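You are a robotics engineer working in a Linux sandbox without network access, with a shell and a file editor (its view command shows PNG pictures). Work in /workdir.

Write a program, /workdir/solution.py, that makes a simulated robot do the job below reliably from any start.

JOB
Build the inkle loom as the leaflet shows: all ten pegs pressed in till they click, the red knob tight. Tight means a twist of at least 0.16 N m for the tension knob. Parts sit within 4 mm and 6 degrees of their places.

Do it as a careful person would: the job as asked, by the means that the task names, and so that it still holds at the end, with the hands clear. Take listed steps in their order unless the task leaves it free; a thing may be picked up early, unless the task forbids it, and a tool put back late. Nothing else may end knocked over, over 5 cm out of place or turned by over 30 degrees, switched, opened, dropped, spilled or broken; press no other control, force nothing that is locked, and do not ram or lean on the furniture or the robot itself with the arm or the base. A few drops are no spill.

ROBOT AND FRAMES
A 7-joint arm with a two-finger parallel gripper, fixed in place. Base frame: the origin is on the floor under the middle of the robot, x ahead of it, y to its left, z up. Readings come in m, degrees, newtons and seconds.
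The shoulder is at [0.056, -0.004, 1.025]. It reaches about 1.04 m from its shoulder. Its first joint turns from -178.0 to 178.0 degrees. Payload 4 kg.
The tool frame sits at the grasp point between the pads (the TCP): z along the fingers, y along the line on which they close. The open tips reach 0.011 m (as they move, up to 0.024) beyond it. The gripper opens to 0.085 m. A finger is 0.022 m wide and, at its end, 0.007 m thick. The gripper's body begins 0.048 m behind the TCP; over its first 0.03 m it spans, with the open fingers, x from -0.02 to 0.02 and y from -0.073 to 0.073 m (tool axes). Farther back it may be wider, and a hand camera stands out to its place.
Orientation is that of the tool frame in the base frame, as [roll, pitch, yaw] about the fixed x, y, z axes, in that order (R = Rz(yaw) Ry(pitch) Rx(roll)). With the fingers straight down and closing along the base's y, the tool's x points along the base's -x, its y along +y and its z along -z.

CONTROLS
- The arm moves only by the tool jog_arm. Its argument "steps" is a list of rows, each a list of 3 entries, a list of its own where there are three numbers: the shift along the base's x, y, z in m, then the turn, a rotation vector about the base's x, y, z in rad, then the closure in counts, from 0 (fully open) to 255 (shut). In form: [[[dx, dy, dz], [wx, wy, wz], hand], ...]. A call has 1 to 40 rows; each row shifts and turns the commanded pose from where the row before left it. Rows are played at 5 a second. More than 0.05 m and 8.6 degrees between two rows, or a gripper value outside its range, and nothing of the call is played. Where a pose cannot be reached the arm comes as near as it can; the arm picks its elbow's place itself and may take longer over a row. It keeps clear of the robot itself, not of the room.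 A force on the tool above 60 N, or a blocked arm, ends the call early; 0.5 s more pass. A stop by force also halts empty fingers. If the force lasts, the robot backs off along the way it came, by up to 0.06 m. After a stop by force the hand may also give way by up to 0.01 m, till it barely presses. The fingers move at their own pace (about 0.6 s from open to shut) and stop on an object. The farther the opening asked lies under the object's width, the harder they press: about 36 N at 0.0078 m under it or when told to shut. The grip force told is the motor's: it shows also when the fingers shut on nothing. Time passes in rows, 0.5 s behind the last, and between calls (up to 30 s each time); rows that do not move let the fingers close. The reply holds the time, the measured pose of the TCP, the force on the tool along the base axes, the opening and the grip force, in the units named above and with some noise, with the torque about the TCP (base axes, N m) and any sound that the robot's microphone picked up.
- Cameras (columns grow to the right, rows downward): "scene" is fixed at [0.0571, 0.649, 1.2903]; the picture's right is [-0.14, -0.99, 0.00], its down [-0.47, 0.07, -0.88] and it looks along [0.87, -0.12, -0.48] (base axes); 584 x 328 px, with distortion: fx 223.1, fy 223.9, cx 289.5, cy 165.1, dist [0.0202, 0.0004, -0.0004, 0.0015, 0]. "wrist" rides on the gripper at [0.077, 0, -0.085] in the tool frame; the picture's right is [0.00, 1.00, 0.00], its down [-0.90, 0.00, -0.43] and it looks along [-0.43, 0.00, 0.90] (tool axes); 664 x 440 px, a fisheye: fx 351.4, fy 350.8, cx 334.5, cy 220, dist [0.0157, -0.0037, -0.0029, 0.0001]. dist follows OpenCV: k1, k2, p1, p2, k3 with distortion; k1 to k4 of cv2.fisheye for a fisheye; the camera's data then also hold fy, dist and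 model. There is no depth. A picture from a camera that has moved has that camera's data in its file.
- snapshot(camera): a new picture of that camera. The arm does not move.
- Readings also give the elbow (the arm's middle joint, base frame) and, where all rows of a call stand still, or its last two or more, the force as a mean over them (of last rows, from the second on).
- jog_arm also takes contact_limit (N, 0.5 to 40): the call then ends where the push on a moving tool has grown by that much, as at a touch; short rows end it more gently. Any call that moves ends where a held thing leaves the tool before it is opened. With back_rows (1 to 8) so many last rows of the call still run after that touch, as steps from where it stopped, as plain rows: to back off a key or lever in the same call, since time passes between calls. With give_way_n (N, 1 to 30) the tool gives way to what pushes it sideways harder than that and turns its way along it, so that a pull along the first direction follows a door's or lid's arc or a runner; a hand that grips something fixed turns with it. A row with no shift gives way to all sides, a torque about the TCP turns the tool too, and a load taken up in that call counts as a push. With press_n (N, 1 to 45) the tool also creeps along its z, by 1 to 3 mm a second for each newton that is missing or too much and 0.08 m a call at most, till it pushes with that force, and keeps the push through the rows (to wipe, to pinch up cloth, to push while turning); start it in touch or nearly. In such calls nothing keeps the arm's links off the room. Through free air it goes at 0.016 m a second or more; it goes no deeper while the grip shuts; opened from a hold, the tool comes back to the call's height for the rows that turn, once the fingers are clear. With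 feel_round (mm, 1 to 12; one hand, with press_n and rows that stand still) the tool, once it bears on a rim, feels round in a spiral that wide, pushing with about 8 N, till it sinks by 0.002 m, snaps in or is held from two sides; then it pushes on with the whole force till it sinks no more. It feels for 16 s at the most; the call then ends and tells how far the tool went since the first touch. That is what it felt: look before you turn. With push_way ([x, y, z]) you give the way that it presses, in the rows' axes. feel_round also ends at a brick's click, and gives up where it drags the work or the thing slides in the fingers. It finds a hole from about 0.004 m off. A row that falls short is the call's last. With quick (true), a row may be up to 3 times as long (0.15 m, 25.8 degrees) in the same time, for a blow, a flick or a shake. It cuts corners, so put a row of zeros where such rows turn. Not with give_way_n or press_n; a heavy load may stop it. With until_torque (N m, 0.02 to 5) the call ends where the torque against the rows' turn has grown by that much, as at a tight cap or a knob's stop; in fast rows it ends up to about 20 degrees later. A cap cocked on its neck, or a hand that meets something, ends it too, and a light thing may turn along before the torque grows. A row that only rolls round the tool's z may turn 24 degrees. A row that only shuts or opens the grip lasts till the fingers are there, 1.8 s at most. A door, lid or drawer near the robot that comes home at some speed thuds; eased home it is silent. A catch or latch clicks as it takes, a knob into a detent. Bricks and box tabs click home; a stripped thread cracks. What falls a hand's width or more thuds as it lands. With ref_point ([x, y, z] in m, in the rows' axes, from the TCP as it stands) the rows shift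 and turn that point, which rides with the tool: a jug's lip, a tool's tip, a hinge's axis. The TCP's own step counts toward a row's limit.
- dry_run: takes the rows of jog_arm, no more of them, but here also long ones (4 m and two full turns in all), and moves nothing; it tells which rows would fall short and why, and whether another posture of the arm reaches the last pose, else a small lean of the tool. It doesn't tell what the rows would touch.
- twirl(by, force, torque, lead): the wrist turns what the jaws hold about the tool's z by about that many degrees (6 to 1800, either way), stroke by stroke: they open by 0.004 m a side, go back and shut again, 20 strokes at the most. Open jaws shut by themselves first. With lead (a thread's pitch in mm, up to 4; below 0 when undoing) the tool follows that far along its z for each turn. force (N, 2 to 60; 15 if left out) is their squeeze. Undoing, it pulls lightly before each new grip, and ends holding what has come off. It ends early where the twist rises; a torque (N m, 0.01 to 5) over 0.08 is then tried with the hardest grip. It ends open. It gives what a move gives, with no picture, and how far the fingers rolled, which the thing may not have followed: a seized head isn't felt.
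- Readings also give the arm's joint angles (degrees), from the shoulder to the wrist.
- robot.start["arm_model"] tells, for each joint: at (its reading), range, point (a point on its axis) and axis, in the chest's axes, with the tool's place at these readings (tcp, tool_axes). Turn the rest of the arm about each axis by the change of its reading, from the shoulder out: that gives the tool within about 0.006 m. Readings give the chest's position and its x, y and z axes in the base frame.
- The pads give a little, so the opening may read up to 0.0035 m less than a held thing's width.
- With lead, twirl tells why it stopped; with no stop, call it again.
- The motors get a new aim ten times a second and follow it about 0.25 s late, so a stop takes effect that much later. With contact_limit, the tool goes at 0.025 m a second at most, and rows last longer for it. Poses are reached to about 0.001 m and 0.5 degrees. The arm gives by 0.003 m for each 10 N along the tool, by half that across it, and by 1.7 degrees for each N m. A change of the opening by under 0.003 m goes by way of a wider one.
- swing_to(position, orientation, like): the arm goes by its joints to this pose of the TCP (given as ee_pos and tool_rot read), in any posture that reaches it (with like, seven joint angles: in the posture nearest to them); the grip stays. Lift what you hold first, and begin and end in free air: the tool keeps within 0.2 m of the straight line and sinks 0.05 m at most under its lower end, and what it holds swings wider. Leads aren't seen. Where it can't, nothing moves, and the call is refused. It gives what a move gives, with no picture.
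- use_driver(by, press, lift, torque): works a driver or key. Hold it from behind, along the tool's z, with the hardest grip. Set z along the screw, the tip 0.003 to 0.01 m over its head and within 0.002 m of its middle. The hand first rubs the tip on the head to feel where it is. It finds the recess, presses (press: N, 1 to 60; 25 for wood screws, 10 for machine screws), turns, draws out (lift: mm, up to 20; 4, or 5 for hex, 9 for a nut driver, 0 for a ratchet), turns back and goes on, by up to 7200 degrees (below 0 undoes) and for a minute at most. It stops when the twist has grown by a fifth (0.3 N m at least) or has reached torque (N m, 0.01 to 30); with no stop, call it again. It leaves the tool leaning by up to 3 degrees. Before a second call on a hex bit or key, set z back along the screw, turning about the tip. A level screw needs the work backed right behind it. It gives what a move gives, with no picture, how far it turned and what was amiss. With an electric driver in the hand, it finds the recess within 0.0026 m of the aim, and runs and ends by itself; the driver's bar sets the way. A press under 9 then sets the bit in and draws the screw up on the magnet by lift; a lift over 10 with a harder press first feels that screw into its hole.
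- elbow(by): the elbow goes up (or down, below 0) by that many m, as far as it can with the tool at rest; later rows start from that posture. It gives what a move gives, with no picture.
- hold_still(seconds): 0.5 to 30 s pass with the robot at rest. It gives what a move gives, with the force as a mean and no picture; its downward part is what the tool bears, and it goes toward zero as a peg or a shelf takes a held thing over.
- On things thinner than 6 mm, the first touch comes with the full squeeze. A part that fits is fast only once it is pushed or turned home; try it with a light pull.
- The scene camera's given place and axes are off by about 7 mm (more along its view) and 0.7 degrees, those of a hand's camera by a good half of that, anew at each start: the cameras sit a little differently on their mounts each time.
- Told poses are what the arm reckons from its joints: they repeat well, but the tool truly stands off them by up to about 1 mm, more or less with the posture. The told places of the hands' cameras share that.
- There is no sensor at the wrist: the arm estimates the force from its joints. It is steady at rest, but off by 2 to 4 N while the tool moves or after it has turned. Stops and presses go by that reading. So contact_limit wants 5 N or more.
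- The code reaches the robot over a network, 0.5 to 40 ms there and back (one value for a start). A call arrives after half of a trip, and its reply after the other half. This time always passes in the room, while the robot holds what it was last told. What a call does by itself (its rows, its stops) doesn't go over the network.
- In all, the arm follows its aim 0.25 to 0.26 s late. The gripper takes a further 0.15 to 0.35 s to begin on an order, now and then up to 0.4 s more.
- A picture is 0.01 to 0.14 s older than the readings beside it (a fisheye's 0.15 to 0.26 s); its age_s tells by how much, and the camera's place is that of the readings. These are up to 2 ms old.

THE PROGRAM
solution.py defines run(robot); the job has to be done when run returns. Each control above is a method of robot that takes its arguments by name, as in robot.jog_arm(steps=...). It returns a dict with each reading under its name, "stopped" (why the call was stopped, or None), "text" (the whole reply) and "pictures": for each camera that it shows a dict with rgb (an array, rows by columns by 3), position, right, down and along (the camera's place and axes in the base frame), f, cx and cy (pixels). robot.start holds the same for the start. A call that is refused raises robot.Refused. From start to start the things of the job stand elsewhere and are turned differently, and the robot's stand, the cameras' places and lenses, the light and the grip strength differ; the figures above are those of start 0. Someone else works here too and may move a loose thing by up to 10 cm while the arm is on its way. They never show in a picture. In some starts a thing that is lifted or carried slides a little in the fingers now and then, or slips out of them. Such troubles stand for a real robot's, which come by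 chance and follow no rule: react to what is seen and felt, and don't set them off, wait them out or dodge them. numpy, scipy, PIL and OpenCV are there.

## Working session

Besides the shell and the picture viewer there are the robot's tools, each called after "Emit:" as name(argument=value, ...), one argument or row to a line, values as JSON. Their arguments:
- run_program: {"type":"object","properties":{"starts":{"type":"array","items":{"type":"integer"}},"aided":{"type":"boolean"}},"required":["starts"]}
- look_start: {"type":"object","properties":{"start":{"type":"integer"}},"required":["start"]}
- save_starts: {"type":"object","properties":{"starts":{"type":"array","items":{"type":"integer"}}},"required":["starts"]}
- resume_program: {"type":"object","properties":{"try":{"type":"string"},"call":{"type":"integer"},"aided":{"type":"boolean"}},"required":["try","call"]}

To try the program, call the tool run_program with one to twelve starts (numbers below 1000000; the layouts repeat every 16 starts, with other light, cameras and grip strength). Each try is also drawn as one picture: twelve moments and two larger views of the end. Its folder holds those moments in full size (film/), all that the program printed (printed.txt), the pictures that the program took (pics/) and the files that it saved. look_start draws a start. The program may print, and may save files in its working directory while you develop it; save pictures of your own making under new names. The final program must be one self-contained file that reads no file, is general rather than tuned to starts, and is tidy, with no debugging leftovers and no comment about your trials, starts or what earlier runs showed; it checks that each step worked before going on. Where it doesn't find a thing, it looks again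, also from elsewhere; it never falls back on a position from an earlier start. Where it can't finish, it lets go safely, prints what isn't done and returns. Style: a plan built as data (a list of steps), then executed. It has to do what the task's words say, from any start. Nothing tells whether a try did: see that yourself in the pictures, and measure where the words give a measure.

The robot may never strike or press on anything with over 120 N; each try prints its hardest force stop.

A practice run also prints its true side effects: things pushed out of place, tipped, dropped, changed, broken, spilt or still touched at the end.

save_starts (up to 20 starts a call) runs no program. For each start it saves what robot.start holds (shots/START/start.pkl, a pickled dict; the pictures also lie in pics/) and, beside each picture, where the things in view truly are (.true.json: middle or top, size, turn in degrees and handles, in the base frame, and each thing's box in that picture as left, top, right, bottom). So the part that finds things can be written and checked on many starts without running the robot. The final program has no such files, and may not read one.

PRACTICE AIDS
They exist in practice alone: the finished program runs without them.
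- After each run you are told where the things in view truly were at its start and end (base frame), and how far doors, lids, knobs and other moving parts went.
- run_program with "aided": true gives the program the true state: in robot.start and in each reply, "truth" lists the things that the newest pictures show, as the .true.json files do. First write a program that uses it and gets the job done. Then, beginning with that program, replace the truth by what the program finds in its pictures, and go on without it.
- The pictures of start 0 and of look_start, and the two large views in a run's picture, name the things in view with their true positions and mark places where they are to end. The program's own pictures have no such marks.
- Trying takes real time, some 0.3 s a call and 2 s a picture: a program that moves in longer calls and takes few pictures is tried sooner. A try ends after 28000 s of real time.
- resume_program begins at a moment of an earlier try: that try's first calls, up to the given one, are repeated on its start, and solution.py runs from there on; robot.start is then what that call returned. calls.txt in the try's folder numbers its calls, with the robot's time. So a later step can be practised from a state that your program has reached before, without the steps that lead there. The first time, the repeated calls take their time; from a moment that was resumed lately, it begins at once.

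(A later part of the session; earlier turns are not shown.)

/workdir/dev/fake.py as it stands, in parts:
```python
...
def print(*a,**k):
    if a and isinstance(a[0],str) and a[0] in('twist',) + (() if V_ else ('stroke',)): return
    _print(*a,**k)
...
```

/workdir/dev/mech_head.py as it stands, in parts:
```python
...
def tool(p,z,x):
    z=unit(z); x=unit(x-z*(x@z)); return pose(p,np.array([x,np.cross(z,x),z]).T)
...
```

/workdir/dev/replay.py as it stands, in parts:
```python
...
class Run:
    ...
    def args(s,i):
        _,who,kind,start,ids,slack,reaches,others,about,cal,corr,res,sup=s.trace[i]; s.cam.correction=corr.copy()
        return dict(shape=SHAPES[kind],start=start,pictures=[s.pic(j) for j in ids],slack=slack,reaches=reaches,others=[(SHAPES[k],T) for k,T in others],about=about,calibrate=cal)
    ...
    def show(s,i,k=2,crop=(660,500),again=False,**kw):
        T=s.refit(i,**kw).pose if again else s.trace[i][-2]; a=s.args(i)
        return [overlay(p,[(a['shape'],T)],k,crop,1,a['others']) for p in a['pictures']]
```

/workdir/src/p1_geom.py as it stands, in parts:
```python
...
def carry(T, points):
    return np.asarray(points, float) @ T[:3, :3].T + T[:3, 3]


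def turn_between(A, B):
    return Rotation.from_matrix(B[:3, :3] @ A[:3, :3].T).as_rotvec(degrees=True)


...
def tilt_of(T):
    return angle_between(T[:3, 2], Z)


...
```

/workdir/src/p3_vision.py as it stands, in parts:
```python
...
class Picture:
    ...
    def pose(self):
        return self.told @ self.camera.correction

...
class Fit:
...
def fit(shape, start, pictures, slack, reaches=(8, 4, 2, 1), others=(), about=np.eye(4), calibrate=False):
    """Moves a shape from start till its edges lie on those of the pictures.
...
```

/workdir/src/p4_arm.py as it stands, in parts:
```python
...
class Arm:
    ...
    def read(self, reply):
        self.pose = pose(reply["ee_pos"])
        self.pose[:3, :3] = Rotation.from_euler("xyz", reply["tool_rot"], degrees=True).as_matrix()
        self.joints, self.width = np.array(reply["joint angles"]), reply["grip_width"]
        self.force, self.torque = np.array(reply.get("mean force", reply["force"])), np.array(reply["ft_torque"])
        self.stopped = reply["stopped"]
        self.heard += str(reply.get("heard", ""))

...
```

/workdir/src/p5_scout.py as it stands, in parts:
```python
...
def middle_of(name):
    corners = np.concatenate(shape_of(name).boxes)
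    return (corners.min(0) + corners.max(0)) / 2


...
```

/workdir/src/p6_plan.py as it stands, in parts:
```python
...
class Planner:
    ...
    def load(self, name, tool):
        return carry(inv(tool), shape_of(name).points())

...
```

```bash
cd /workdir; cat > tmp/tr.py <<'EOF'
import pickle,sys,numpy as np
np.set_printoptions(precision=1,suppress=True)
U=np.array([1,-1,0])/2**.5;V=np.array([1,1,0])/2**.5
run=sys.argv[1]; a,b=int(sys.argv[2]),int(sys.argv[3]); names=sys.argv[4:]
tr=pickle.load(open(f'runs/{run}/trace.pkl','rb'))
for e in tr:
    if e[0]=='pic' and a<=e[1]<=b:
        print('pic',e[1],' | '.join('%s %s y%.0f t%.0f'%(t['name'][-6:],np.array([np.dot(t['centre'],U),np.dot(t['centre'],V),t['centre'][2]])*1000,t['yaw'],t['tilt']) for t in e[4] if any(n in t['name'] for n in names)))
EOF
python3 tmp/tr.py 035_start86 16 30 block washer knob base; cat dev/mont.py; ls runs/035_start86/pics | head -5
```

```text
pic 16  block [395.3 635.7 845. ] y-45 t1 | washer [359.9 495.7 760. ] y-45 t0 | n knob [509.8 550.8 759. ] y106 t0
pic 17  block [396.7 635.7 796. ] y-45 t0 | washer [359.9 495.7 760. ] y-45 t0 | n knob [509.8 550.8 759. ] y106 t0
pic 18  block [396.7 635.7 796. ] y-45 t0 | washer [359.9 495.7 760. ] y-45 t0 | n knob [509.8 550.8 759. ] y106 t0
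pic 19  block [396.7 635.7 796. ] y-45 t0 | washer [359.9 495.7 760. ] y-45 t0 | n knob [509.8 550.8 759. ] y106 t0
pic 20  block [396.7 635.7 796. ] y-45 t0 | washer [359.9 495.7 760. ] y-45 t0 | n knob [509.8 550.8 759. ] y106 t0
pic 21  block [396.7 635.7 796. ] y-45 t0 | washer [396.7 665.4 831. ] y-32 t3 | n knob [509.8 550.8 759. ] y106 t0
pic 22  block [396.7 635.7 796. ] y-45 t0 | washer [394.6 666.1 808. ] y-33 t0 | n knob [509.8 550.8 759. ] y106 t0
pic 23  block [396.7 635.7 796. ] y-45 t0 | washer [394.6 666.1 808. ] y-33 t0 | n knob [509.8 550.8 759. ] y106 t0
pic 24  block [396.7 635.7 796. ] y-45 t0 | washer [394.6 666.1 808. ] y-33 t0 | n knob [509.8 550.8 759. ] y106 t0
pic 25  block [396.7 635.7 796. ] y-45 t0 | washer [394.6 666.1 808. ] y-33 t0 | n knob [509.8 550.8 759. ] y106 t0
pic 26  block [396.7 635.7 796. ] y-45 t0 | washer [394.6 666.1 808. ] y-33 t0 | n knob [395.3 664.  844. ] y120 t3
pic 27  block [401.6 635.  796. ] y-45 t0 | n knob [396.  666.1 825. ] y34 t0 | m base [350.7 646.3 784. ] y-45 t0
pic 28  block [401.6 635.  796. ] y-45 t0 | n knob [396.  666.1 825. ] y34 t0 | m base [350.7 646.3 784. ] y-45 t0
pic 29  block [401.6 635.  796. ] y-45 t0 | washer [394.6 666.1 808. ] y-33 t0 | n knob [396.  666.1 825. ] y34 t0
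pic 30  block [401.6 635.  796. ] y-45 t0 | washer [395.3 666.8 808. ] y-33 t0 | n knob [396.  666.1 824. ] y-126 t0
import sys,cv2,numpy as np,glob
def mont(files,out,cols=3,scale=1.0,rot=False):
    ims=[]
    for f in files:
        im=cv2.imread(f)
        if rot: im=im[::-1,::-1].copy()
        im=cv2.resize(im,None,fx=scale,fy=scale,interpolation=cv2.INTER_CUBIC if scale>1 else cv2.INTER_AREA)
        cv2.putText(im,f.split('/')[-1][:-4],(5,20),0,0.6,(0,255,255),2); ims.append(im)
    h=max(i.shape[0] for i in ims); w=max(i.shape[1] for i in ims)
    ims=[cv2.copyMakeBorder(i,0,h-i.shape[0],0,w-i.shape[1],cv2.BORDER_CONSTANT) for i in ims]
    while len(ims)%cols: ims.append(np.zeros_like(ims[0]))
    cv2.imwrite(out,np.vstack([np.hstack(ims[i:i+cols]) for i in range(0,len(ims),cols)]))
if __name__=='__main__':
    mont(sys.argv[4:],sys.argv[1],int(sys.argv[2]),float(sys.argv[3]))
000_scene.json
000_scene.png
000_wrist.json
000_wrist.png
004_wrist.json
```

```bash
cd /workdir; grep -h "check_hold" runs/035_start8*/log.txt | awk '{print $3, $6}' | sort | awk '{k=$1; a[k]=a[k]" "$2} END{for(k in a) print k":"a[k]}' | cut -c1-900; grep -n "TROUBLE\|^STEP" runs/035_start85/log.txt | cut -c1-150; cat dev/replay.py
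```

```text
washer: 0.45 0.63 0.74 0.79 0.86 0.89 0.93
tall: sup sup sup sup sup
block: 0.38 0.41 0.74 0.76 0.78 0.78 0.78 0.81
short: sup sup sup sup
medium: sup sup sup sup sup sup
knob: 0.83 0.86 0.92 0.93 0.93
peg: 0.29 0.30 0.32 0.34 0.41 0.47 0.48 0.48 0.50 0.50 0.51 0.57 0.58 0.65 0.66 0.67 0.68 0.69 0.69 0.70 0.70 0.71 0.71 0.71 0.71 0.71 0.72 0.72 0.73 0.73 0.73 0.73 0.74 0.74 0.75 0.76 0.76 0.77 0.77 0.77 0.78 0.78 0.79 0.80 0.80 0.81 0.81 0.82 0.83 0.83 0.83 0.83 0.83 0.85 0.85 0.86 0.86 0.86 0.86 0.87 0.88 0.88 0.89
1:STEP 0 find the base and the parts call 0 t 0 cpu 0
53:STEP 1 set the tension block over the stud call 36 t 46.7 cpu 23
72:TROUBLE c52 p16 the block has shifted in the fingers
80:TROUBLE c58 p18 the block has shifted in the fingers
110:STEP 2 put the washer on the stud call 83 t 118.6 cpu 27
140:STEP 3 start the knob on the stud call 108 t 167.3 cpu 30
170:STEP 4 turn the knob tight call 133 t 196.7 cpu 33
306:STEP 5 stand the short post in its mortise call 238 t 348.4 cpu 35
333:STEP 6 stand the medium post in its mortise call 260 t 376.0 cpu 38
384:STEP 7 stand the tall post in its mortise call 304 t 448.8 cpu 44
412:STEP 8 press peg 1 into the short post call 327 t 497.5 cpu 46
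474:STEP 9 press peg 2 into the short post call 361 t 546.3 cpu 48
527:STEP 10 press peg 1 into the tall post call 392 t 585.9 cpu 49
589:STEP 11 press peg 2 into the tall post call 426 t 632.2 cpu 50
608:TROUBLE c442 p88 the peg has shifted in the fingers
674:STEP 12 press peg 3 into the tall post call 485 t 725.9 cpu 55
738:STEP 13 press peg 4 into the tall post call 521 t 783.9 cpu 57
806:STEP 14 press peg 5 into the tall post call 557 t 835.3 cpu 58
889:STEP 15 press peg 1 into the medium post call 598 t 900.0 cpu 59
936:STEP 16 press peg 2 into the medium post call 627 t 940.0 cpu 61
992:STEP 17 press peg 3 into the medium post call 659 t 989.8 cpu 63
1011:TROUBLE c675 p124 the peg has shifted in the fingers
1042:TROUBLE c702 p130 the peg has shifted in the fingers
1050:TROUBLE c708 p132 the peg has shifted in the fingers
1073:TROUBLE c728 p136 the peg has shifted in the fingers
1144:STEP 18 take the hand clear call 772 t 1195.2 cpu 76
"""exec me: replays fits of a dev run. R=Run('017_start13'); R.pic(id); R.refit(index); R.show(index)"""
import sys,glob,json,pickle,os
sys.path.insert(0,'/workdir/dev'); import geo
for f in sorted(glob.glob('/workdir/src/p*.py')): exec(compile(open(f).read(),f,'exec'))
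np.set_printoptions(precision=2,suppress=True,linewidth=200)
U=np.array([1,-1,0])/2**.5; V=np.array([1,1,0])/2**.5
uvz=lambda x: np.array([x@U,x@V,x[2]])
def overlay(p,items,k=2,crop=None,reach=1,others=()):
    im=cv2.resize(p.rgb.clip(0,255).astype(np.uint8),None,fx=k,fy=k,interpolation=cv2.INTER_CUBIC)
    e=cv2.resize(p.free,None,fx=k,fy=k,interpolation=cv2.INTER_NEAREST); im[cv2.Canny((e*255).astype(np.uint8),50,100)>0]=(0,120,255)
    allp=[np.zeros((0,2))]
    for shape,T in items:
        pts,n,px,w=p.match(shape,T,reach,others); pr=p.project(carry(T,pts)); allp.append(pr)
        for a,b,ww in zip(pr,px,w):
            ok=np.linalg.norm(a-b)<1.2 and ww>0.1
            cv2.circle(im,tuple(np.round(((a+0.5)*k-0.5)*8).astype(int)),8,(0,255,255) if ok else (255,0,255),-1,cv2.LINE_AA,3)
    if crop:
        P=np.vstack(allp); c=(P.min(0)+P.max(0))/2*k if len(P) else np.array([332,220])*k
        im=cv2.getRectSubPix(im,crop,tuple(map(float,c)))
    return im
class Run:
    def __init__(s,name):
        s.dir=sorted(glob.glob('/workdir/runs/'+name+'*'))[-1]; s.trace=pickle.load(open(s.dir+'/trace.pkl','rb')); s.cam=Camera(); s.cache={}
        s.meta={e[1]:e for e in s.trace if e[0]=='pic'}
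        s.files=sorted(glob.glob(s.dir+'/pics/*_wrist.png'),key=lambda f:int(os.path.basename(f).split('_')[0]))
        P=np.array([json.load(open(f[:-3]+'json'))['position'] for f in s.files]); F=s.files; s.files={}
        M=carry(inv(s.meta[1][2]),P); M=M[norm(M-(0.077,0,-0.085),axis=1).argmin()]
        for i,e in sorted(s.meta.items()):
            d=norm(P-carry(e[2],M),axis=1); d2=d+1e-5*np.abs(np.arange(len(F))-i); s.files[i-1]=F[d2.argmin()] if d[d2.argmin()]<0.003 else None
    def pic(s,i):
        if i not in s.cache:
            e=s.meta[i]; s.cache[i]=Picture(geo.load_pic(s.files[i-1]),e[2],e[3],s.cam); s.cache[i].truth=e[4]
        return s.cache[i]
    def args(s,i):
        _,who,kind,start,ids,slack,reaches,others,about,cal,corr,res,sup=s.trace[i]; s.cam.correction=corr.copy()
        return dict(shape=SHAPES[kind],start=start,pictures=[s.pic(j) for j in ids],slack=slack,reaches=reaches,others=[(SHAPES[k],T) for k,T in others],about=about,calibrate=cal)
    def refit(s,i,**kw): return fit(**{**s.args(i),**kw})
    def show(s,i,k=2,crop=(660,500),again=False,**kw):
        T=s.refit(i,**kw).pose if again else s.trace[i][-2]; a=s.args(i)
        return [overlay(p,[(a['shape'],T)],k,crop,1,a['others']) for p in a['pictures']]
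```

```bash
cd /workdir; grep -n "check_hold" runs/035_start85/log.txt | cut -c1-170; grep -n "check_hold" runs/035_start87/log.txt | cut -c1-170
```

```text
71:  fit#415 check_hold block [16] sup 0.38 n261 moved [ 3.5 -0.1 -1.5] [ 0.1 -1.7  0.1] err [ 2.8 -0.3  7.2] yaw -44.7/-45 tilt 1.9/9
79:  fit#419 check_hold block [18] sup 0.41 n262 moved [ 0.   3.1 -1.8] [0.1 0.4 0.2] err [0.3 3.4 7.1] yaw 45.1/45 tilt 0.3/9
101:  fit#443 check_hold block [22] sup 0.78 n257 moved [-1.1 -0.2 -1.4] [ 0.  -2.3 -0.1] err [-2.3 -0.6 -1.1] yaw -44.8/-45 tilt 2.3/0
130:  fit#471 check_hold washer [27] sup 0.93 n58 moved [ 0.   0.6 -0.2] [ 0.  0. -0.] err [-0.4  0.  -1.3] yaw 15.0/-34 tilt 0.3/1
158:  fit#555 check_hold knob [32] sup 0.92 n86 moved [ 0.1 -0.3 -0.6] [ 0.4 -0.7  0. ] err [-0.3 -0.3 -0.6] yaw 14.7/6 tilt 0.8/1
324:  fit#666 check_hold short post [54] sup 0.73 n172 moved [-0.2  0.5 -2.3] [ 4.5  0.  -0.4] err [-0.9  0.3 -1.1] yaw -45.3/-46 tilt 94.4/94
353:  fit#710 check_hold medium post [59] sup 0.86 n197 moved [-0.1  0.3 -1.6] [ 0.   0.  -0.3] err [-1.5  0.5 -1.9] yaw 74.6/75 tilt 0.1/0
375:  fit#750 check_hold medium post [63] sup 0.83 n220 moved [-0.2  0.5 -3.7] [ 0.   0.  -0.2] err [-0.5  0.2 -1.3] yaw -45.5/-45 tilt 89.8/89
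402:  fit#778 check_hold tall post [68] sup 0.79 n210 moved [-0.4  0.9 -1.5] [-1.5  0.  -0.5] err [-0.7  1.  -1.9] yaw -45.9/-45 tilt 88.5/90
430:  fit#820 check_hold peg [73] sup 0.72 n51 moved [-0.1  1.1  0.5] [ 1.3 -0.  -0.1] err [-0.5  1.9 -1.1] yaw -45.4/-45 tilt 1.0/88
492:  fit#861 check_hold peg [78] sup 0.51 n55 moved [-0.  -0.2 -0.5] [-1.1  0.   0. ] err [-0.9 -0.6 -0.4] yaw -45.2/-45 tilt 3.2/88
545:  fit#902 check_hold peg [83] sup 0.50 n55 moved [-0.   1.2  0.5] [-0.   0.   0.1] err [-0.7  0.7 -0.5] yaw -45.5/-46 tilt 1.8/88
607:  fit#943 check_hold peg [88] sup 0.34 n54 moved [-0.   0.9  0.5] [ 0.4 -0.   0. ] err [-0.5  0.8 -1.2] yaw -45.5/-45 tilt 1.4/88
615:  fit#947 check_hold peg [90] sup 0.89 n54 moved [-0.2 -0.8  0.6] [ 0.2 -0.   0.1] err [-0.4 -0.8 -1.3] yaw 135.2/135 tilt 0.1/90
639:  fit#985 check_hold peg [94] sup 0.48 n56 moved [-0.1  0.8  0.7] [-0.2  0.  -0. ] err [-0.1 -0.5 -0.7] yaw -45.2/-45 tilt 2.3/88
694:  fit#1026 check_hold peg [99] sup 0.65 n48 moved [-0.   1.   0.5] [-0. -0. -0.] err [-0.2  0.8 -0.5] yaw -45.6/-46 tilt 1.7/89
756:  fit#1067 check_hold peg [104] sup 0.58 n58 moved [-0.1  0.7 -0.1] [ 0.3 -0.   0. ] err [-0.6  0.8 -1.1] yaw -45.4/-45 tilt 1.9/88
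824:  fit#1108 check_hold peg [109] sup 0.57 n57 moved [-0.   1.4  0.7] [ 0.6 -0.  -0. ] err [-0.5  2.  -1.6] yaw -45.6/-46 tilt 1.4/88
907:  fit#1149 check_hold peg [114] sup 0.48 n57 moved [-0.1  0.2 -0.2] [-0.4  0.   0.1] err [-0.7  0.4 -0.2] yaw -45.3/-46 tilt 2.5/88
954:  fit#1190 check_hold peg [119] sup 0.47 n55 moved [-0.   1.   0.3] [-0.1 -0.   0. ] err [-0.4  1.4 -1.7] yaw -45.5/-46 tilt 2.0/88
1010:  fit#1231 check_hold peg [124] sup 0.30 n51 moved [-0.   0.6  0.3] [-0. -0.  0.] err [-0.2  1.  -1.2] yaw -45.6/-46 tilt 2.1/88
1018:  fit#1235 check_hold peg [126] sup 0.86 n54 moved [-0.2 -0.8  0.4] [0.  0.  0.1] err [-0.1 -0.9 -1.5] yaw 135.3/135 tilt 0.1/90
1041:  fit#1273 check_hold peg [130] sup 0.32 n60 moved [-0.  -0.3 -0.3] [-0.9 -0.   0. ] err [-0.4 -0.3 -1. ] yaw -45.2/-45 tilt 3.0/88
1049:  fit#1277 check_hold peg [132] sup 0.29 n35 moved [ 0.   0.5 -0.2] [ 0.1 -0.  -0. ] err [-1.8  0.6 48.7] yaw 134.9/135 tilt 0.2/90
1072:  fit#1315 check_hold peg [136] sup 0.41 n60 moved [-0.  -0.1 -0.1] [-0.1 -0.  -0. ] err [-0.6  0.4 -0.6] yaw -45.2/-45 tilt 1.8/88
1080:  fit#1319 check_hold peg [138] sup 0.86 n58 moved [-0.2 -0.1 -0.1] [ 0.2 -0.   0.2] err [-0.4 -0.5 -0.3] yaw 135.1/135 tilt 0.2/90
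1103:  fit#1357 check_hold peg [142] sup 0.50 n58 moved [-0.   0.4 -0.1] [-0.7  0.   0. ] err [-0.1  1.2 -0.9] yaw -45.4/-46 tilt 2.6/87
73:  fit#415 check_hold block [16] sup 0.74 n261 moved [ 1.3 -0.2 -0. ] [-0.1 -2.8 -0.3] err [ 0.7 -0.7 -0.1] yaw -45.3/-46 tilt 2.7/0
100:  fit#443 check_hold washer [21] sup 0.45 n56 moved [ 0.2  0.9 -0.3] [ 0.1 -0.2  0. ] err [-0.2  1.3  0.1] yaw 14.9/-31 tilt 0.3/1
108:  fit#447 check_hold washer [23] sup 0.74 n57 moved [ 0.2  0.8 -0.5] [ 0.3 -0.9  0. ] err [-0.   0.6 -0. ] yaw 15.0/-31 tilt 0.9/1
```

```bash
cd /workdir; cat > tmp/v.py <<'EOF'
exec(open('/workdir/dev/replay.py').read())
items=sys.argv[2:]; ims=[]
for it in items:
    r,f=it.split(':'); R=Run(r)
    for i in f.split(','): ims+=R.show(int(i),k=3,crop=(600,480))
while len(ims)%3: ims.append(0*ims[0])
cv2.imwrite(sys.argv[1],np.vstack([np.hstack(ims[i:i+3]) for i in range(0,len(ims),3)])[...,::-1])
EOF
python3 tmp/v.py tmp/o.png 035_start85:943,947,1231,1277,415 035_start87:443
```

```text
(no output)
```

View /workdir/tmp/o.png

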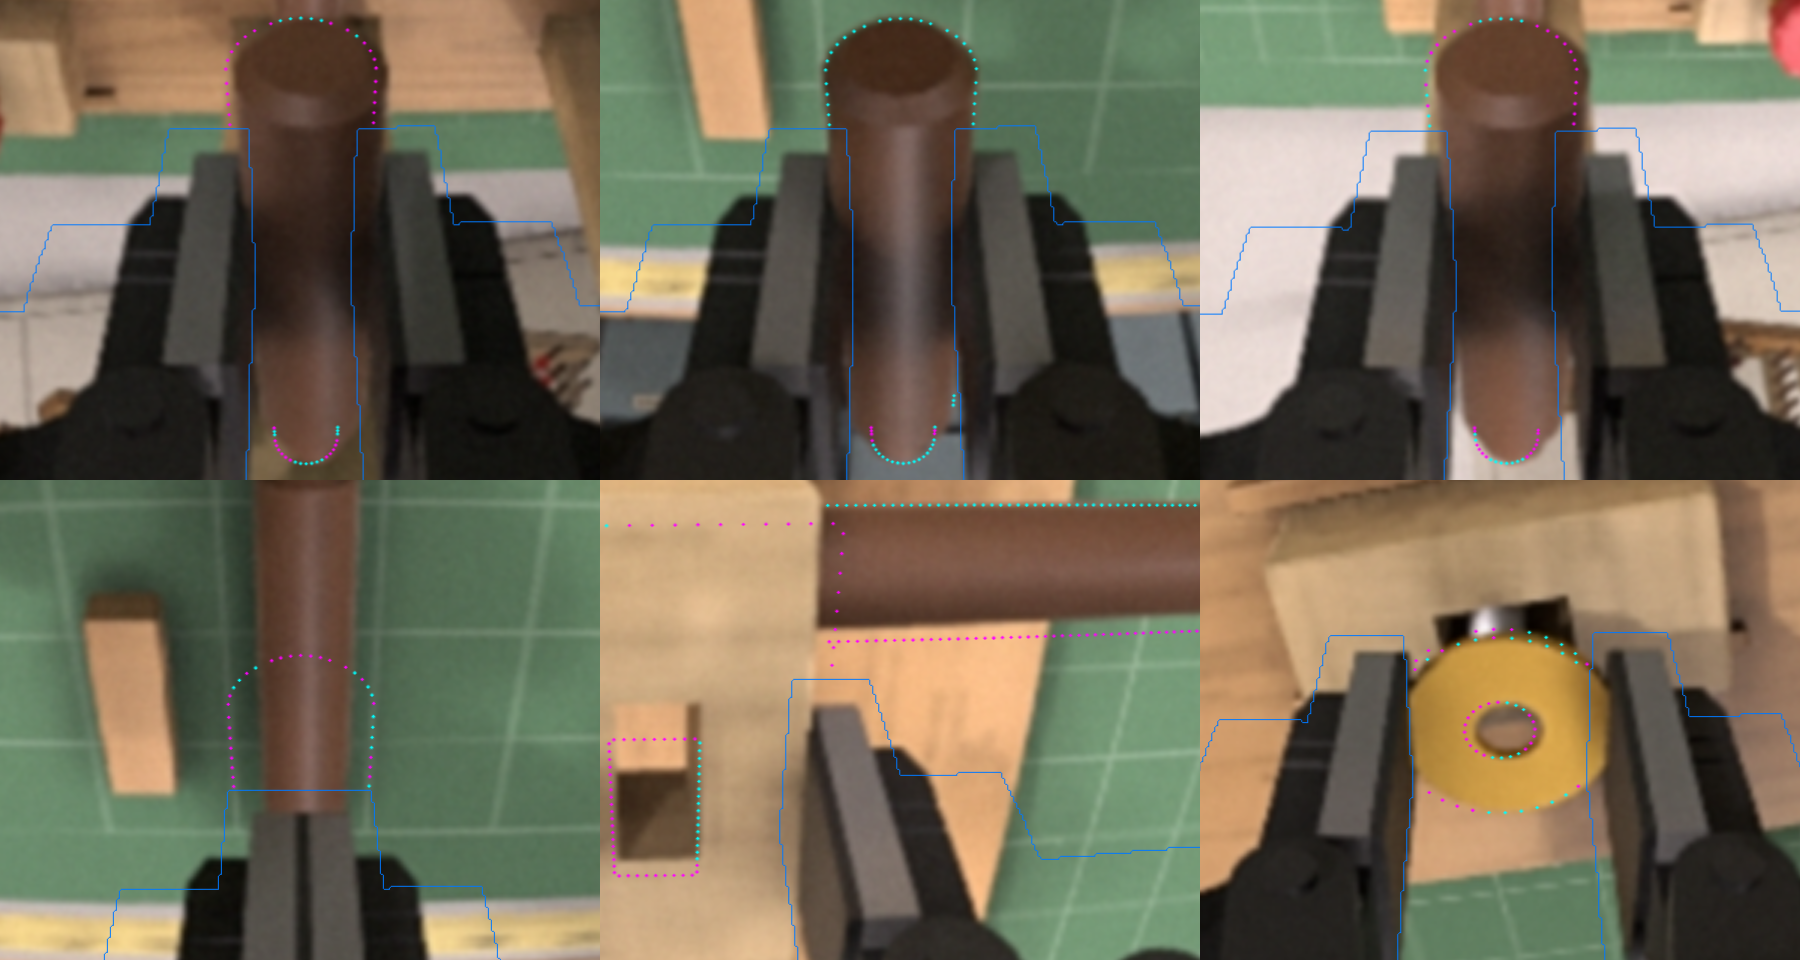

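```bash
cd /workdir; ls runs | tr '\n' ' '; cat > tmp/h.py <<'EOF'
exec(open('/workdir/dev/replay.py').read())
import time
TN={'block':'tension block','washer':'brass washer','knob':'tension knob','peg':'warp peg'}
MID={'block':(0,-0.030,0),'peg':(0,-0.0295,0)}
def err(kind,T,p):
    c=carry(T,MID.get(kind,middle_of(kind))); ts=[t for t in p.truth if t['name']==TN.get(kind,kind)]
    if not ts: return np.full(3,np.nan),0
    t=min(ts,key=lambda t:norm(c-t['centre'])); return (c-t['centre'])@p.tool[:3,:3]*1000,t['tilt']
def new(a,ys):
    pads=a['about']; shape=a['shape']; pic=a['pictures'][0]; T0=a['start']
    def refit(x=0,z=0,turn=0):
        return fit(shape,T0@pads@pose((x,0,z),Y*turn)@inv(pads),[pic],(0.003,ys,0.002,0.5,3,0.5),(10,4,2,1),about=pads)
    f=refit(); n=1
    if f.support<0.7:
        f=max([f]+[refit(x,z,t) for x,z in ((0,0),(0.005,0),(-0.005,0),(0,0.005)) for t in (0,8,-8,16,-16)],key=Fit.merit); n=21
    return f,n
S={}
for run in sys.argv[1:]:
    R=Run(run)
    for i,e in enumerate(R.trace):
        if e[0]=='fit' and e[1]=='check_hold':
            try: a=R.args(i)
            except Exception as x: continue
            p=a['pictures'][0]; kind=e[2]
            o=R.refit(i); f,n=new(a,0.001)
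            eo,t=err(kind,o.pose,p); en,_=err(kind,f.pose,p)
            m=inv(a['about'])@inv(a['start'])@f.pose@a['about']
            S.setdefault(kind if 'post' not in kind else 'post',[]).append((o.support,f.support,*eo,*en))
            if n>1 or o.support<0.55 or norm(en)>2.5: print(run,i,kind,'old %.2f'%o.support,eo,'new %.2f n%d'%(f.support,f.count),en,'tilt %.1f/%.0f'%(tilt_of(f.pose),t),'moved',m[:3,3]*1000,turn_between(np.eye(4),m),'multi' if n>1 else '')
for k,v in S.items():
    v=np.array(v); ok=(np.abs(v[:,2:]).max(1)<4)
    print(k,len(v),'sup old',np.percentile(v[:,0],[0,10,50]),'new',np.percentile(v[:,1],[0,10,50]),'rms old',np.sqrt((v[ok,2:5]**2).mean(0)),'new',np.sqrt((v[ok,5:]**2).mean(0)))
EOF
python3 tmp/h.py 035_start81 035_start82 035_start84 035_start85 035_start86 035_start87 $(ls runs | grep "^03[14]") 2>&1 | cut -c1-200
```

```text
002_start1 003_start1 004_start1 005_start1 006_start13 007_start13 008_start13 009_start13 010_start13 011_start13 012_start0 012_start10 012_start14 012_start4 013_start0 013_start10 013_start14 013_start4 014_start10 015_start0 015_start12 015_start14 015_start4 015_start7 015_start8 016_start13 017_start13 018_start13 019_start13 020_start13 020_start16 020_start26 021_start13 022_start13 022_start16 022_start26 023_start10 023_start13 023_start26 024_start26 025_start26 026_start26 027_start29 027_start32 027_start42 028_start26 029_start26 030_start26 031_start48 031_start51 031_start56 031_start58 032_start51 033_start61 033_start66 033_start69 033_start71 034_start61 034_start66 034_start69 034_start71 035_start81 035_start82 035_start84 035_start85 035_start86 035_start87 035_start84 1648 peg old 0.68 [-0.91  0.42  0.48] new 0.72 n60 [1.59 0.46 2.58] tilt 7.3/90 moved [0.51 0.05 0.84] [0.01 7.16 0.03] multi
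035_start84 1757 peg old 0.66 [-1.33 -0.27 -0.85] new 0.81 n65 [-2.32 -0.33  3.14] tilt 1.4/88 moved [-0.5   0.1   4.39] [0.05 1.21 0.19] multi
035_start84 1795 peg old 0.67 [-2.14 -0.35  0.77] new 0.73 n53 [ 2.01 -0.36  8.98] tilt 16.1/90 moved [ 0.47 -0.01  5.4 ] [-0.   16.18 -0.01] multi
035_start84 1871 peg old 0.70 [-1.44  0.48  0.08] new 0.69 n69 [-3.17  0.82  3.47] tilt 2.0/90 moved [-2.02  0.43  3.61] [-0.02 -1.97 -0.08] multi
035_start84 1949 peg old 0.70 [-1.88 -0.08 -0.24] new 0.63 n70 [-4.63  0.07 -3.62] tilt 14.9/89 moved [-2.33  0.2  -0.77] [ -0.01 -14.98  -0.08] multi
035_start84 2025 peg old 0.71 [-1.21  0.03  0.28] new 0.67 n69 [-2.89  0.27  3.63] tilt 1.6/90 moved [-1.99  0.33  3.66] [-0.03 -1.55 -0.1 ] multi
035_start84 2293 peg old 0.69 [-1.96 -0.17  0.21] new 0.65 n67 [-3.22 -0.14  1.26] tilt 3.9/90 moved [-1.86  0.21  1.49] [ 0.06 -4.05  0.33] multi
035_start84 2331 peg old 0.53 [-0.72 -0.43 -1.65] new 0.73 n61 [-1.46 -0.89 -0.78] tilt 1.9/90 moved [-0.13 -0.57 -0.04] [-0.02 -1.92 -0.07] 
035_start85 415 block old 0.38 [ 2.81  0.32 -7.16] new 0.84 n269 [-1.92  0.59  0.82] tilt 7.1/9 moved [-1.32  0.43  8.58] [ 0.67 -7.28 -0.43] multi
035_start85 419 block old 0.41 [ 3.42  0.29 -7.08] new 0.93 n268 [-0.72  0.27 -0.08] tilt 10.2/9 moved [-0.92 -0.02  7.94] [  0.35 -10.26  -0.24] multi
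035_start85 443 block old 0.78 [-2.32  0.6   1.13] new 0.79 n259 [-2.32  0.72  1.12] tilt 2.3/0 moved [-1.07  0.3   1.41] [-0.04  2.26  0.05] 
035_start85 778 tall post old 0.79 [0.67 0.69 2.03] new 0.89 n208 [0.8  1.29 2.03] tilt 88.6/90 moved [0.55 0.98 1.69] [-0.12  1.39  0.1 ] 
035_start85 861 peg old 0.51 [0.69 0.91 0.25] new 0.78 n58 [ 0.89  1.61 -0.07] tilt 3.2/88 moved [0.51 0.76 0.17] [0.02 1.04 0.07] 
035_start85 902 peg old 0.50 [-0.53  0.66  0.67] new 0.86 n60 [-0.25  1.32  0.25] tilt 2.1/88 moved [-0.99  0.77 -0.68] [0.07 0.34 0.26] 
035_start85 943 peg old 0.34 [-0.46  0.51  1.32] new 0.83 n60 [0.05 1.29 0.65] tilt 1.7/88 moved [-0.46  0.82 -0.99] [ 0.04 -0.12  0.15] 
035_start85 985 peg old 0.48 [0.61 0.14 0.61] new 0.78 n61 [0.35 0.71 0.96] tilt 2.3/88 moved [-1.2   0.65 -0.13] [0.05 0.18 0.17] 
035_start85 1149 peg old 0.48 [-0.3   0.74  0.32] new 0.89 n61 [-0.24  1.53  0.06] tilt 2.5/88 moved [-0.1   0.89 -0.01] [0.06 0.37 0.24] 
035_start85 1190 peg old 0.47 [-1.03  0.46  1.96] new 0.86 n56 [-0.66  1.11  1.23] tilt 2.3/88 moved [-0.74  0.75 -0.84] [0.04 0.39 0.16] 
035_start85 1231 peg old 0.30 [-0.66  0.2   1.42] new 0.90 n59 [-0.5   1.28  1.13] tilt 2.2/88 moved [-0.48  1.09 -0.5 ] [-0.01  0.07 -0.05] 
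035_start85 1273 peg old 0.32 [0.49 0.43 0.92] new 0.86 n69 [0.11 1.53 1.19] tilt 2.7/88 moved [-0.    1.1   0.55] [-0.02  0.63 -0.09] 
035_start85 1277 peg old 0.29 [-11.98  -2.01 -47.16] new 0.69 n45 [ -7.91  -1.98 -48.12] tilt 8.3/90 moved [5.73 0.04 0.57] [ 0.   -8.35  0.  ] multi
035_start85 1357 peg old 0.50 [-1.02  0.16  1.11] new 0.87 n67 [-0.95  0.93  1.  ] tilt 2.7/87 moved [-0.32  0.85  0.04] [0.03 0.81 0.11] 
035_start87 443 washer old 0.45 [ 1.25 -0.39 -0.14] new 0.93 n57 [0.7  0.69 0.42] tilt 1.3/1 moved [0.25 1.1  0.84] [-0.01  1.24  0.  ] 
031_start48 346 peg old 0.41 [ 3.14 -0.06  0.01] new 0.77 n66 [-0.54 -0.52  1.41] tilt 8.3/97 moved [ 0.15 -0.48  3.74] [ -0.   -10.13   0.01] multi
031_start48 350 peg old 0.58 [-2.26 -0.53 -2.87] new 0.90 n66 [-0.34 -0.26  0.53] tilt 9.5/99 moved [0.58 0.27 3.89] [-0.01 -9.44 -0.04] multi
031_start48 361 peg old 0.48 [0.28 0.2  0.76] new 0.79 n53 [ 0.47 -0.43  0.51] tilt 1.4/87 moved [-1.02 -0.69 -0.78] [-0.04 -0.6  -0.16] 
031_start48 389 peg old 0.53 [0.24 0.23 1.26] new 0.85 n59 [ 0.5  -0.36  0.72] tilt 2.6/88 moved [-0.83 -0.68 -0.73] [-0.06  0.68 -0.21] 
031_start48 403 peg old 0.50 [0.34 0.51 1.48] new 0.83 n53 [ 0.31 -0.07  1.39] tilt 2.2/88 moved [-0.65 -0.66 -0.29] [-0.04  0.33 -0.14] 
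031_start48 487 peg old 0.52 [ 0.46 -0.61  1.06] new 0.78 n60 [ 0.5  -1.31  1.01] tilt 10.5/88 moved [-0.04 -0.77 -0.06] [-0.02  0.46 -0.09] 
031_start51 95 washer old 0.66 [ 0.86 -0.29  0.55] new 0.86 n57 [-0.72 -0.61  2.09] tilt 1.4/0 moved [-1.08 -0.35  1.72] [ 0.    1.51 -0.  ] multi
031_start51 260 tall post old 0.82 [-1.42  0.69  2.86] new 0.83 n206 [-1.35  0.92  2.87] tilt 88.4/90 moved [-0.38  0.41  3.33] [-0.03  1.48 -0.03] 
031_start51 289 peg old 0.80 [-1.12  0.49  2.52] new 0.86 n61 [-0.99  0.7   2.32] tilt 2.0/88 moved [-0.84  0.34  0.15] [ 0.03 -0.08  0.11] 
031_start51 303 peg old 0.83 [-1.68  0.47  2.6 ] new 0.80 n61 [-1.36  0.61  2.1 ] tilt 1.7/88 moved [-0.58  0.26 -0.47] [ 0.07 -0.1   0.25] 
031_start56 105 washer old 0.60 [-0.12 -0.67  1.28] new 0.80 n59 [-3.49 -0.33  5.32] tilt 0.6/2 moved [-2.82  0.37  3.99] [-0.02 -0.44  0.  ] multi
031_start56 217 medium post old 0.65 [ 1.17  0.1  -0.34] new 0.86 n217 [ 0.45 -0.18  0.76] tilt 90.0/90 moved [ 0.58 -0.35  1.  ] [ 0.34 -0.25 -0.31] multi
031_start56 271 peg old 0.58 [-0.28 -0.23  1.22] new 0.60 n61 [-4.25  0.22  2.9 ] tilt 6.6/88 moved [-4.27  0.37  3.49] [-0.02 -8.52 -0.08] multi
031_start56 327 peg old 0.63 [-0.28  0.62  1.31] new 0.68 n58 [-0.91  0.54  2.18] tilt 1.7/88 moved [-1.7  -0.14  0.78] [-0.02 -0.35 -0.09] multi
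031_start56 369 peg old 0.68 [-0.57 -0.16  1.45] new 0.70 n52 [-1.17 -0.13  2.24] tilt 2.3/87 moved [-1.78  0.01  0.94] [-0.01  0.59 -0.06] multi
031_start56 383 peg old 0.74 [-0.65  0.12  2.35] new 0.76 n62 [-2.87  0.    5.75] tilt 0.3/88 moved [-3.25 -0.18  3.48] [ 0.01 -2.43  0.05] multi
031_start58 337 tall post old 0.87 [ 0.79 -0.73  2.38] new 0.87 n210 [ 0.84 -0.67  2.33] tilt 89.7/90 moved [1.9  0.12 1.14] [ 0.11  0.26 -0.11] 
034_start71 329 tall post old 0.25 [-23.24  -0.53  -6.05] new 0.55 n204 [-14.2   -0.12  -8.49] tilt 3.4/8 moved [11.33  0.49 -2.63] [-0.19 -3.51  0.19] multi
block 12 sup old [0.38 0.44 0.78] new [0.72 0.76 0.81] rms old [1.01 0.43 1.13] new [1.03 0.72 0.96]
washer 11 sup old [0.45 0.6  0.74] new [0.7  0.8  0.89] rms old [0.94 0.4  1.04] new [0.84 0.6  1.25]
knob 11 sup old [0.7  0.83 0.88] new [0.83 0.83 0.88] rms old [0.7  0.52 0.67] new [0.71 0.44 0.6 ]
post 51 sup old [0.25 0.73 0.82] new [0.55 0.75 0.86] rms old [0.74 0.67 1.24] new [0.72 0.8  1.27]
peg 106 sup old [0.29 0.5  0.75] new [0.6  0.72 0.81] rms old [1.16 0.38 1.28] new [1.16 0.6  1.26]
```

```bash
cd /workdir; grep -n "TROUBLE\|^STEP" runs/035_start84/log.txt | cut -c1-150; n=$(grep -n "TROUBLE c555" runs/035_start84/log.txt | cut -d: -f1); sed -n "$((n-22)),$((n+60))p" runs/035_start84/log.txt | cut -c1-190
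```

```text
1:STEP 0 find the base and the parts call 0 t 0 cpu 0
53:STEP 1 set the tension block over the stud call 36 t 44.4 cpu 21
80:STEP 2 put the washer on the stud call 58 t 84.6 cpu 23
108:STEP 3 start the knob on the stud call 81 t 126.0 cpu 26
138:STEP 4 turn the knob tight call 106 t 157.3 cpu 29
256:STEP 5 stand the short post in its mortise call 197 t 298.9 cpu 30
283:STEP 6 stand the medium post in its mortise call 219 t 326.5 cpu 33
332:STEP 7 stand the tall post in its mortise call 261 t 382.8 cpu 39
381:STEP 8 press peg 1 into the short post call 303 t 438.8 cpu 44
434:STEP 9 press peg 2 into the short post call 334 t 479.6 cpu 46
490:STEP 10 press peg 1 into the tall post call 366 t 521.1 cpu 47
546:STEP 11 press peg 2 into the tall post call 398 t 562.1 cpu 48
599:STEP 12 press peg 3 into the tall post call 429 t 603.3 cpu 50
661:STEP 13 press peg 4 into the tall post call 463 t 651.5 cpu 51
729:STEP 14 press peg 5 into the tall post call 499 t 705.7 cpu 53
815:STEP 15 press peg 1 into the medium post call 541 t 770.6 cpu 54
832:TROUBLE c555 p103 a move was cut short (stopped in row 17: the held thing left the tool; the commanded pose is now the measured one)
908:TROUBLE c625 p119 there is no way to go on from here
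964:STEP 16 press peg 2 into the medium post call 660 t 977.5 cpu 70
1005:TROUBLE c696 p132 the fingers did not get round the peg
1074:TROUBLE c757 p144 the fingers did not get round the peg
1131:STEP 17 press peg 3 into the medium post call 791 t 1218.1 cpu 94
1220:TROUBLE c871 p165 the fingers did not get round the peg
1352:TROUBLE c991 p188 the peg cannot be taken the right way round
1397:TROUBLE c1030 p196 the fingers did not get round the peg
1536:TROUBLE c1155 p221 the peg cannot be taken the right way round
1675:TROUBLE c1280 p246 the peg cannot be taken the right way round
    c539 t768.6  twist_in<press_peg n8  [252.9 624.7 992.3] F [-1.  -1.4  1. ] w14.5 q [  47   42   51   69  -42   74 -134] snap  
    rel left [ 1.1 -1.1  0. ] lean 2.0 tilt 90 post [-50.4  24.   91.4] bel [0.5 1.3 0.6]
twist 0.6 [-1.  -1.4  1. ] snap
    c540 t769.7  grip<release n1  [252.9 624.2 992.2] F [ 0.2 -0.3 -0.2] w26.4 q [  48   42   51   69  -42   74 -134]   
    c541 t770.6  release<press_peg n2  [ 252.9  608.8 1059.6] F [-0.2  1.8  0.2] w26.4 q [  47   38   52   63  -38   82 -136]   
STEP 15 press peg 1 into the medium post call 541 t 770.6 cpu 54
    c542 t773.4  try_route<travel n11  [-88.5 483.7 859.4] F [-0.5  2.6 -1.1] w85.3 q [ 111   50   58   96  -17   56 -157]   
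    pic 101 off [-0.1  0.1  0.2] 0.38
    c545 t775.9  try_route<travel n6  [-18.7 499.4 865.2] F [0.6 0.1 0.4] w85.3 q [  69   39   41   97  -41   65 -129]   
    pic 102 off [ 0.2 -0.   0.1] 0.28
  recognise#1086 peg [101, 102] 1 of 1 cpu 0.9
       [-349.6 -141.2  -22.7]  err [ 0.8  0.5 -1.1] yaw -44.8/-45 tilt 0.0/90
  pick peg 0 tilt 15 w 0.014 cost 0
    c548 t779.5  try_route<travel n4  [-47.4 474.3 846.6] F [0.2 0.6 1.3] w26.4 q [  94   32   49  120  -48   30 -147]   
    pic 103 off [-0.3 -0.3  0. ] 0.39
  fit#1090 confirm peg [101, 102, 103] sup 0.89 n414 moved [-0.2  0.1  0.2] [-0.2  0.  -0.1] err [ 0.7  0.5 -1. ] yaw -44.9/-45 tilt 0.2/90
  fit#1091 confirm peg [103] sup 0.88 n138 moved [-0.2  0.2  0. ] [-0.  0. -0.] err [ 0.5  0.7 -1. ] yaw -44.9/-45 tilt 0.0/90
    c551 t781.2  pick<pick n2  [-48.1 486.6 799.7] F [-2.4 -0.3  0.1] w26.4 q [  87   38   40  120  -58   24 -138]   
    c552 t783.0  feel<pick n6 {'contact_limit': 9} [-47.  493.1 779.1] F [ 1.2  0.2 -2. ] w26.4 q [  83   40   36  120  -63   21 -134]   
    c553 t784.3  grip<pick n1  [-47.3 493.5 779.4] F [ 1.1  0.  -0.3] w14.5 q [  83   40   36  120  -63   22 -134]   
    c554 t785.2  pick<pick n2  [-47.7 492.3 839.5] F [ 1.6  0.5 -1.2] w14.5 q [  92   35   48  118  -50   31 -146]   
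    c555 t789.5  try_route<travel n18  [384.2 498.7 911.6] F [ 0.6 -0.8 -1. ] w0.0 q [  28   40   43   85  -42   61 -109] thud stopped in row 17: the held thing left the tool; the commanded 
TROUBLE c555 p103 a move was cut short (stopped in row 17: the held thing left the tool; the commanded pose is now the measured one)
press peg 1 into the medium post: a move was cut short (stopped in row 17: the held thing left the tool; the commanded pose is now the measured one)
    c556 t790.8  grip<release n1  [383.9 499.  912.7] F [ 0.9 -0.1 -0.4] w26.1 q [  28   40   43   85  -42   61 -109]   
    c557 t791.9  release<recover n2  [384.2 482.7 981.9] F [1.3 1.6 0.7] w26.1 q [  29   34   46   81  -37   69 -113]   
    c558 t796.4  try_route<travel n20  [ 290.2  617.6 1057.1] F [ 1.3  2.3 -0.5] w85.3 q [30 26 14 76 -9 53  7]   
    pic 104 off [0.1 0.8 0.6] 0.11
  fit#1093 refit base [104] sup 1.00 n180 moved [-0.7 -0.1  0.3] [ 0.  -0.  -0.1] at [302.  646.9 785.2] yaw -45.21
    c561 t799.3  try_route<travel n8  [  6.  517.4 981.3] F [1.3 0.9 0.2] w85.3 q [ 38  12  -4 112 -20  34  24]   
    pic 105 off [-0.1  0.9  1. ] 0.37
    c564 t801.7  try_route<travel n5  [174.9 506.1 980.7] F [ 1.5  2.2 -1.2] w85.3 q [ 24  13   4 112 -24  34  28]   
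    pic 106 off [-0.3  0.1  0.3] 0.18
    c567 t804.1  try_route<travel n5  [342.1 500.3 980.5] F [ 1.9  2.2 -1.4] w85.3 q [ 14  21  12 100 -27  38  28]   
    pic 107 off [-0.1 -0.1 -0.1] 0.08
    c570 t806.4  try_route<travel n5  [501.2 499.2 980.7] F [ 1.   4.2 -1.3] w85.3 q [  4  33  16  80 -28  47  24]   
    pic 108 off [-0.4  0.3  0.1] 0.24
    c573 t808.8  try_route<travel n5  [664.3 499.4 980.5] F [ 1.8  1.6 -1.7] w85.3 q [ -6  52  19  45 -29  63  16]   
    pic 109 off [-0.2  0.2 -0.1] 0.37
  recognise#1151 peg [105, 106, 107, 108, 109] 3 of 3 cpu 1.9
       [-391.  -142.1  -22. ]  err [0.3 0.7 0.1] yaw -44.4/-45 tilt 0.0/90
       [-391.7  -11.9  -22.2]  err [ 0.1  0.8 -0.1] yaw -44.4/-45 tilt 0.0/90
       [  43.5 -249.8  -37.5]  err [ 0.2  0.2 -0.4] yaw -131.5/50 tilt 0.0/90
    c576 t816.4  try_route<travel n22  [314.6 406.4 850.6] F [ 0.1  1.8 -0.4] w85.3 q [  58   56   74  100  -44   64 -156]   
    pic 110 off [-0.7  0.3  0.2] 0.34
    c579 t818.5  try_route<travel n4  [357.  371.7 851.5] F [ 1.2 -0.6  0. ] w85.3 q [  26   46   56  100  -52   71 -119]   
    pic 111 off [-0.5  0.7  0.3] 0.24
  recognise#1182 peg [110, 111] 1 of 1 cpu 0.8
       [  43.4 -249.9  -38.4]  err [ 0.1  0.1 -1.2] yaw -130.3/50 tilt 0.0/90
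  pick peg 2 tilt 15 w 0.014 cost 60
    c582 t831.0  try_route<travel n39  [310.6 395.2 835.4] F [-0.3  0.7 -0.7] w26.1 q [ 13  30  -4 114  29  30  98]   
    pic 112 off [-0.7  1.3  0. ] 0.29
  fit#1186 confirm peg [110, 111, 112] sup 0.94 n415 moved [ 0.  -0.2  0.4] [-0.8 -0.  -0.1] err [ 0.2 -0.1 -0.8] yaw -130.4/50 tilt 0.8/90
  fit#1187 confirm peg [112] sup 0.93 n138 moved [ 0.4 -0.1 -0. ] [-0.  -0.  -0.1] err [ 0.5 -0.1 -0.8] yaw -130.5/50 tilt 0.0/90
    c585 t832.7  pick<pick n2  [323.9 396.  789. ] F [0.  1.6 0.7] w26.1 q [ 14  36   0 115  33  23  96]   
    c586 t834.4  feel<pick n6 {'contact_limit': 9} [329.4 396.2 767.6] F [-0.4 -0.2 -0.8] w26.1 q [ 15  39   1 115  34  20  94]   
    c587 t835.5  grip<pick n1  [329.4 396.1 768.7] F [ 0.2  0.1 -1.2] w14.8 q [ 15  39   1 115  34  20  94]   
    c588 t836.5  pick<pick n2  [329.1 395.8 828.7] F [ 1.2 -1.1 -1.6] w14.8 q [ 12  32  -3 113  28  30 101]   
    c589 t838.7  try_route<travel n5  [246.3 537.8 832.5] F [-0.  -1.1 -0.8] w14.8 q [ 20  39 -13  98  32  37 111]   
    pic 113 off [-0.7  1.2  0.4] 0.14
  fit#1189 check_hold peg [113] sup 0.74 n68 moved [0.6 0.5 0.1] [ 1.1 -0.  -0.1] err [1.1 0.7 1. ] yaw -105.2/77 tilt 1.2/90
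    c592 t841.1  lay_down<lay_out_afresh n1  [245.8 537.  793.1] F [-0.3 -0.7 -1.8] w14.8 q [ 20  43 -12  99  34  33 109]   
    c593 t842.4  feel<lay_down n4 {'contact_limit': 9} [246.1 537.5 781.1] F [-0.4  0.4  0. ] w14.8 q [ 21  44 -11  99  34  32 108]   
    c594 t843.5  grip<release n1  [246.1 537.4 781.2] F [-0.5  0.3 -0. ] w25.5 q [ 21  44 -11  99  34  32 108]   
    c595 t844.4  release<lay_down n2  [230.6 528.8 849.3] F [ 0.  -0.4 -0.4] w25.5 q [ 20  36 -14  99  30  39 112]   
    c596 t847.0  try_route<travel n10  [210.6 533.9 854.9] F [ 0.6 -1.1 -0.6] w85.3 q [ 29  42 -20  93  48  58 145]   
    pic 114 off [-0.3  0.7 -0.1] 0.28
    c599 t852.2  try_route<travel n19  [301.8 501.3 848.9] F [ 1.3  2.  -0.6] w85.3 q [-29  57 -44  85  -4  53 150]   
    pic 115 off [ 0. -0. -0.] 0.13
  recognise#1220 peg [114, 115] 1 of 1 cpu 0.9
       [-44.1 -99.1 -27. ]  err [ 0.9  1.3 -0.8] yaw -104.8/-105 tilt 0.0/90
  pick peg 2 tilt 25 w 0.014 cost 90
    c602 t858.0  try_route<travel n8  [216.  523.  843.2] F [-0.7  0.3  0.5] w26.4 q [ 45  34  12 110  32  24 102]   
    pic 116 off [ 0.3 -0.  -0.2] 0.07
  fit#1224 confirm peg [114, 115, 116] sup 0.86 n413 moved [-0.  -0.2  0.1] [-0.7 -0.   0.1] err [ 0.9  1.1 -0.6] yaw -104.7/-105 tilt 0.7/90
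  fit#1225 confirm peg [116] sup 0.83 n137 moved [ 0.2 -0.   0. ] [-0. -0.  0.] err [ 1.1  1.1 -0.6] yaw -104.7/-105 tilt 0.0/90
    c605 t859.7  pick<pick n2  [232.6 533.4 799.7] F [0.4 1.3 0.9] w26.4 q [ 44  40  14 109  34  18  99]   
    c606 t861.4  feel<pick n6 {'contact_limit': 9} [241.1 537.7 779.6] F [-1.1 -1.3  0.5] w26.4 q [ 44  43  15 109  34  15  99]   
    c607 t862.5  grip<pick n1  [241.1 537.6 779.5] F [-0.9 -1.4  0.6] w14.5 q [ 44  43  15 109  34  15  99]   
    c608 t863.4  pick<pick n2  [241.1 537.8 840.9] F [-0.4  0.1 -0.2] w14.5 q [ 40  35   9 107  33  25 104]   
    c609 t864.2  try_route<travel n1  [242.4 535.1 833.1] F [ 0.6 -0.8 -2.3] w14.5 q [ 40  36  10 107  34  23 103]   
    pic 117 off [-0.3 -0.6 -0.4] 0.08
  fit#1227 check_hold peg [117] sup 0.80 n55 moved [0.5 0.3 0. ] [-0.5 -0.  -0. ] err [ 1.2  0.2 -0.3] yaw -104.9/76 tilt 0.5/90
```

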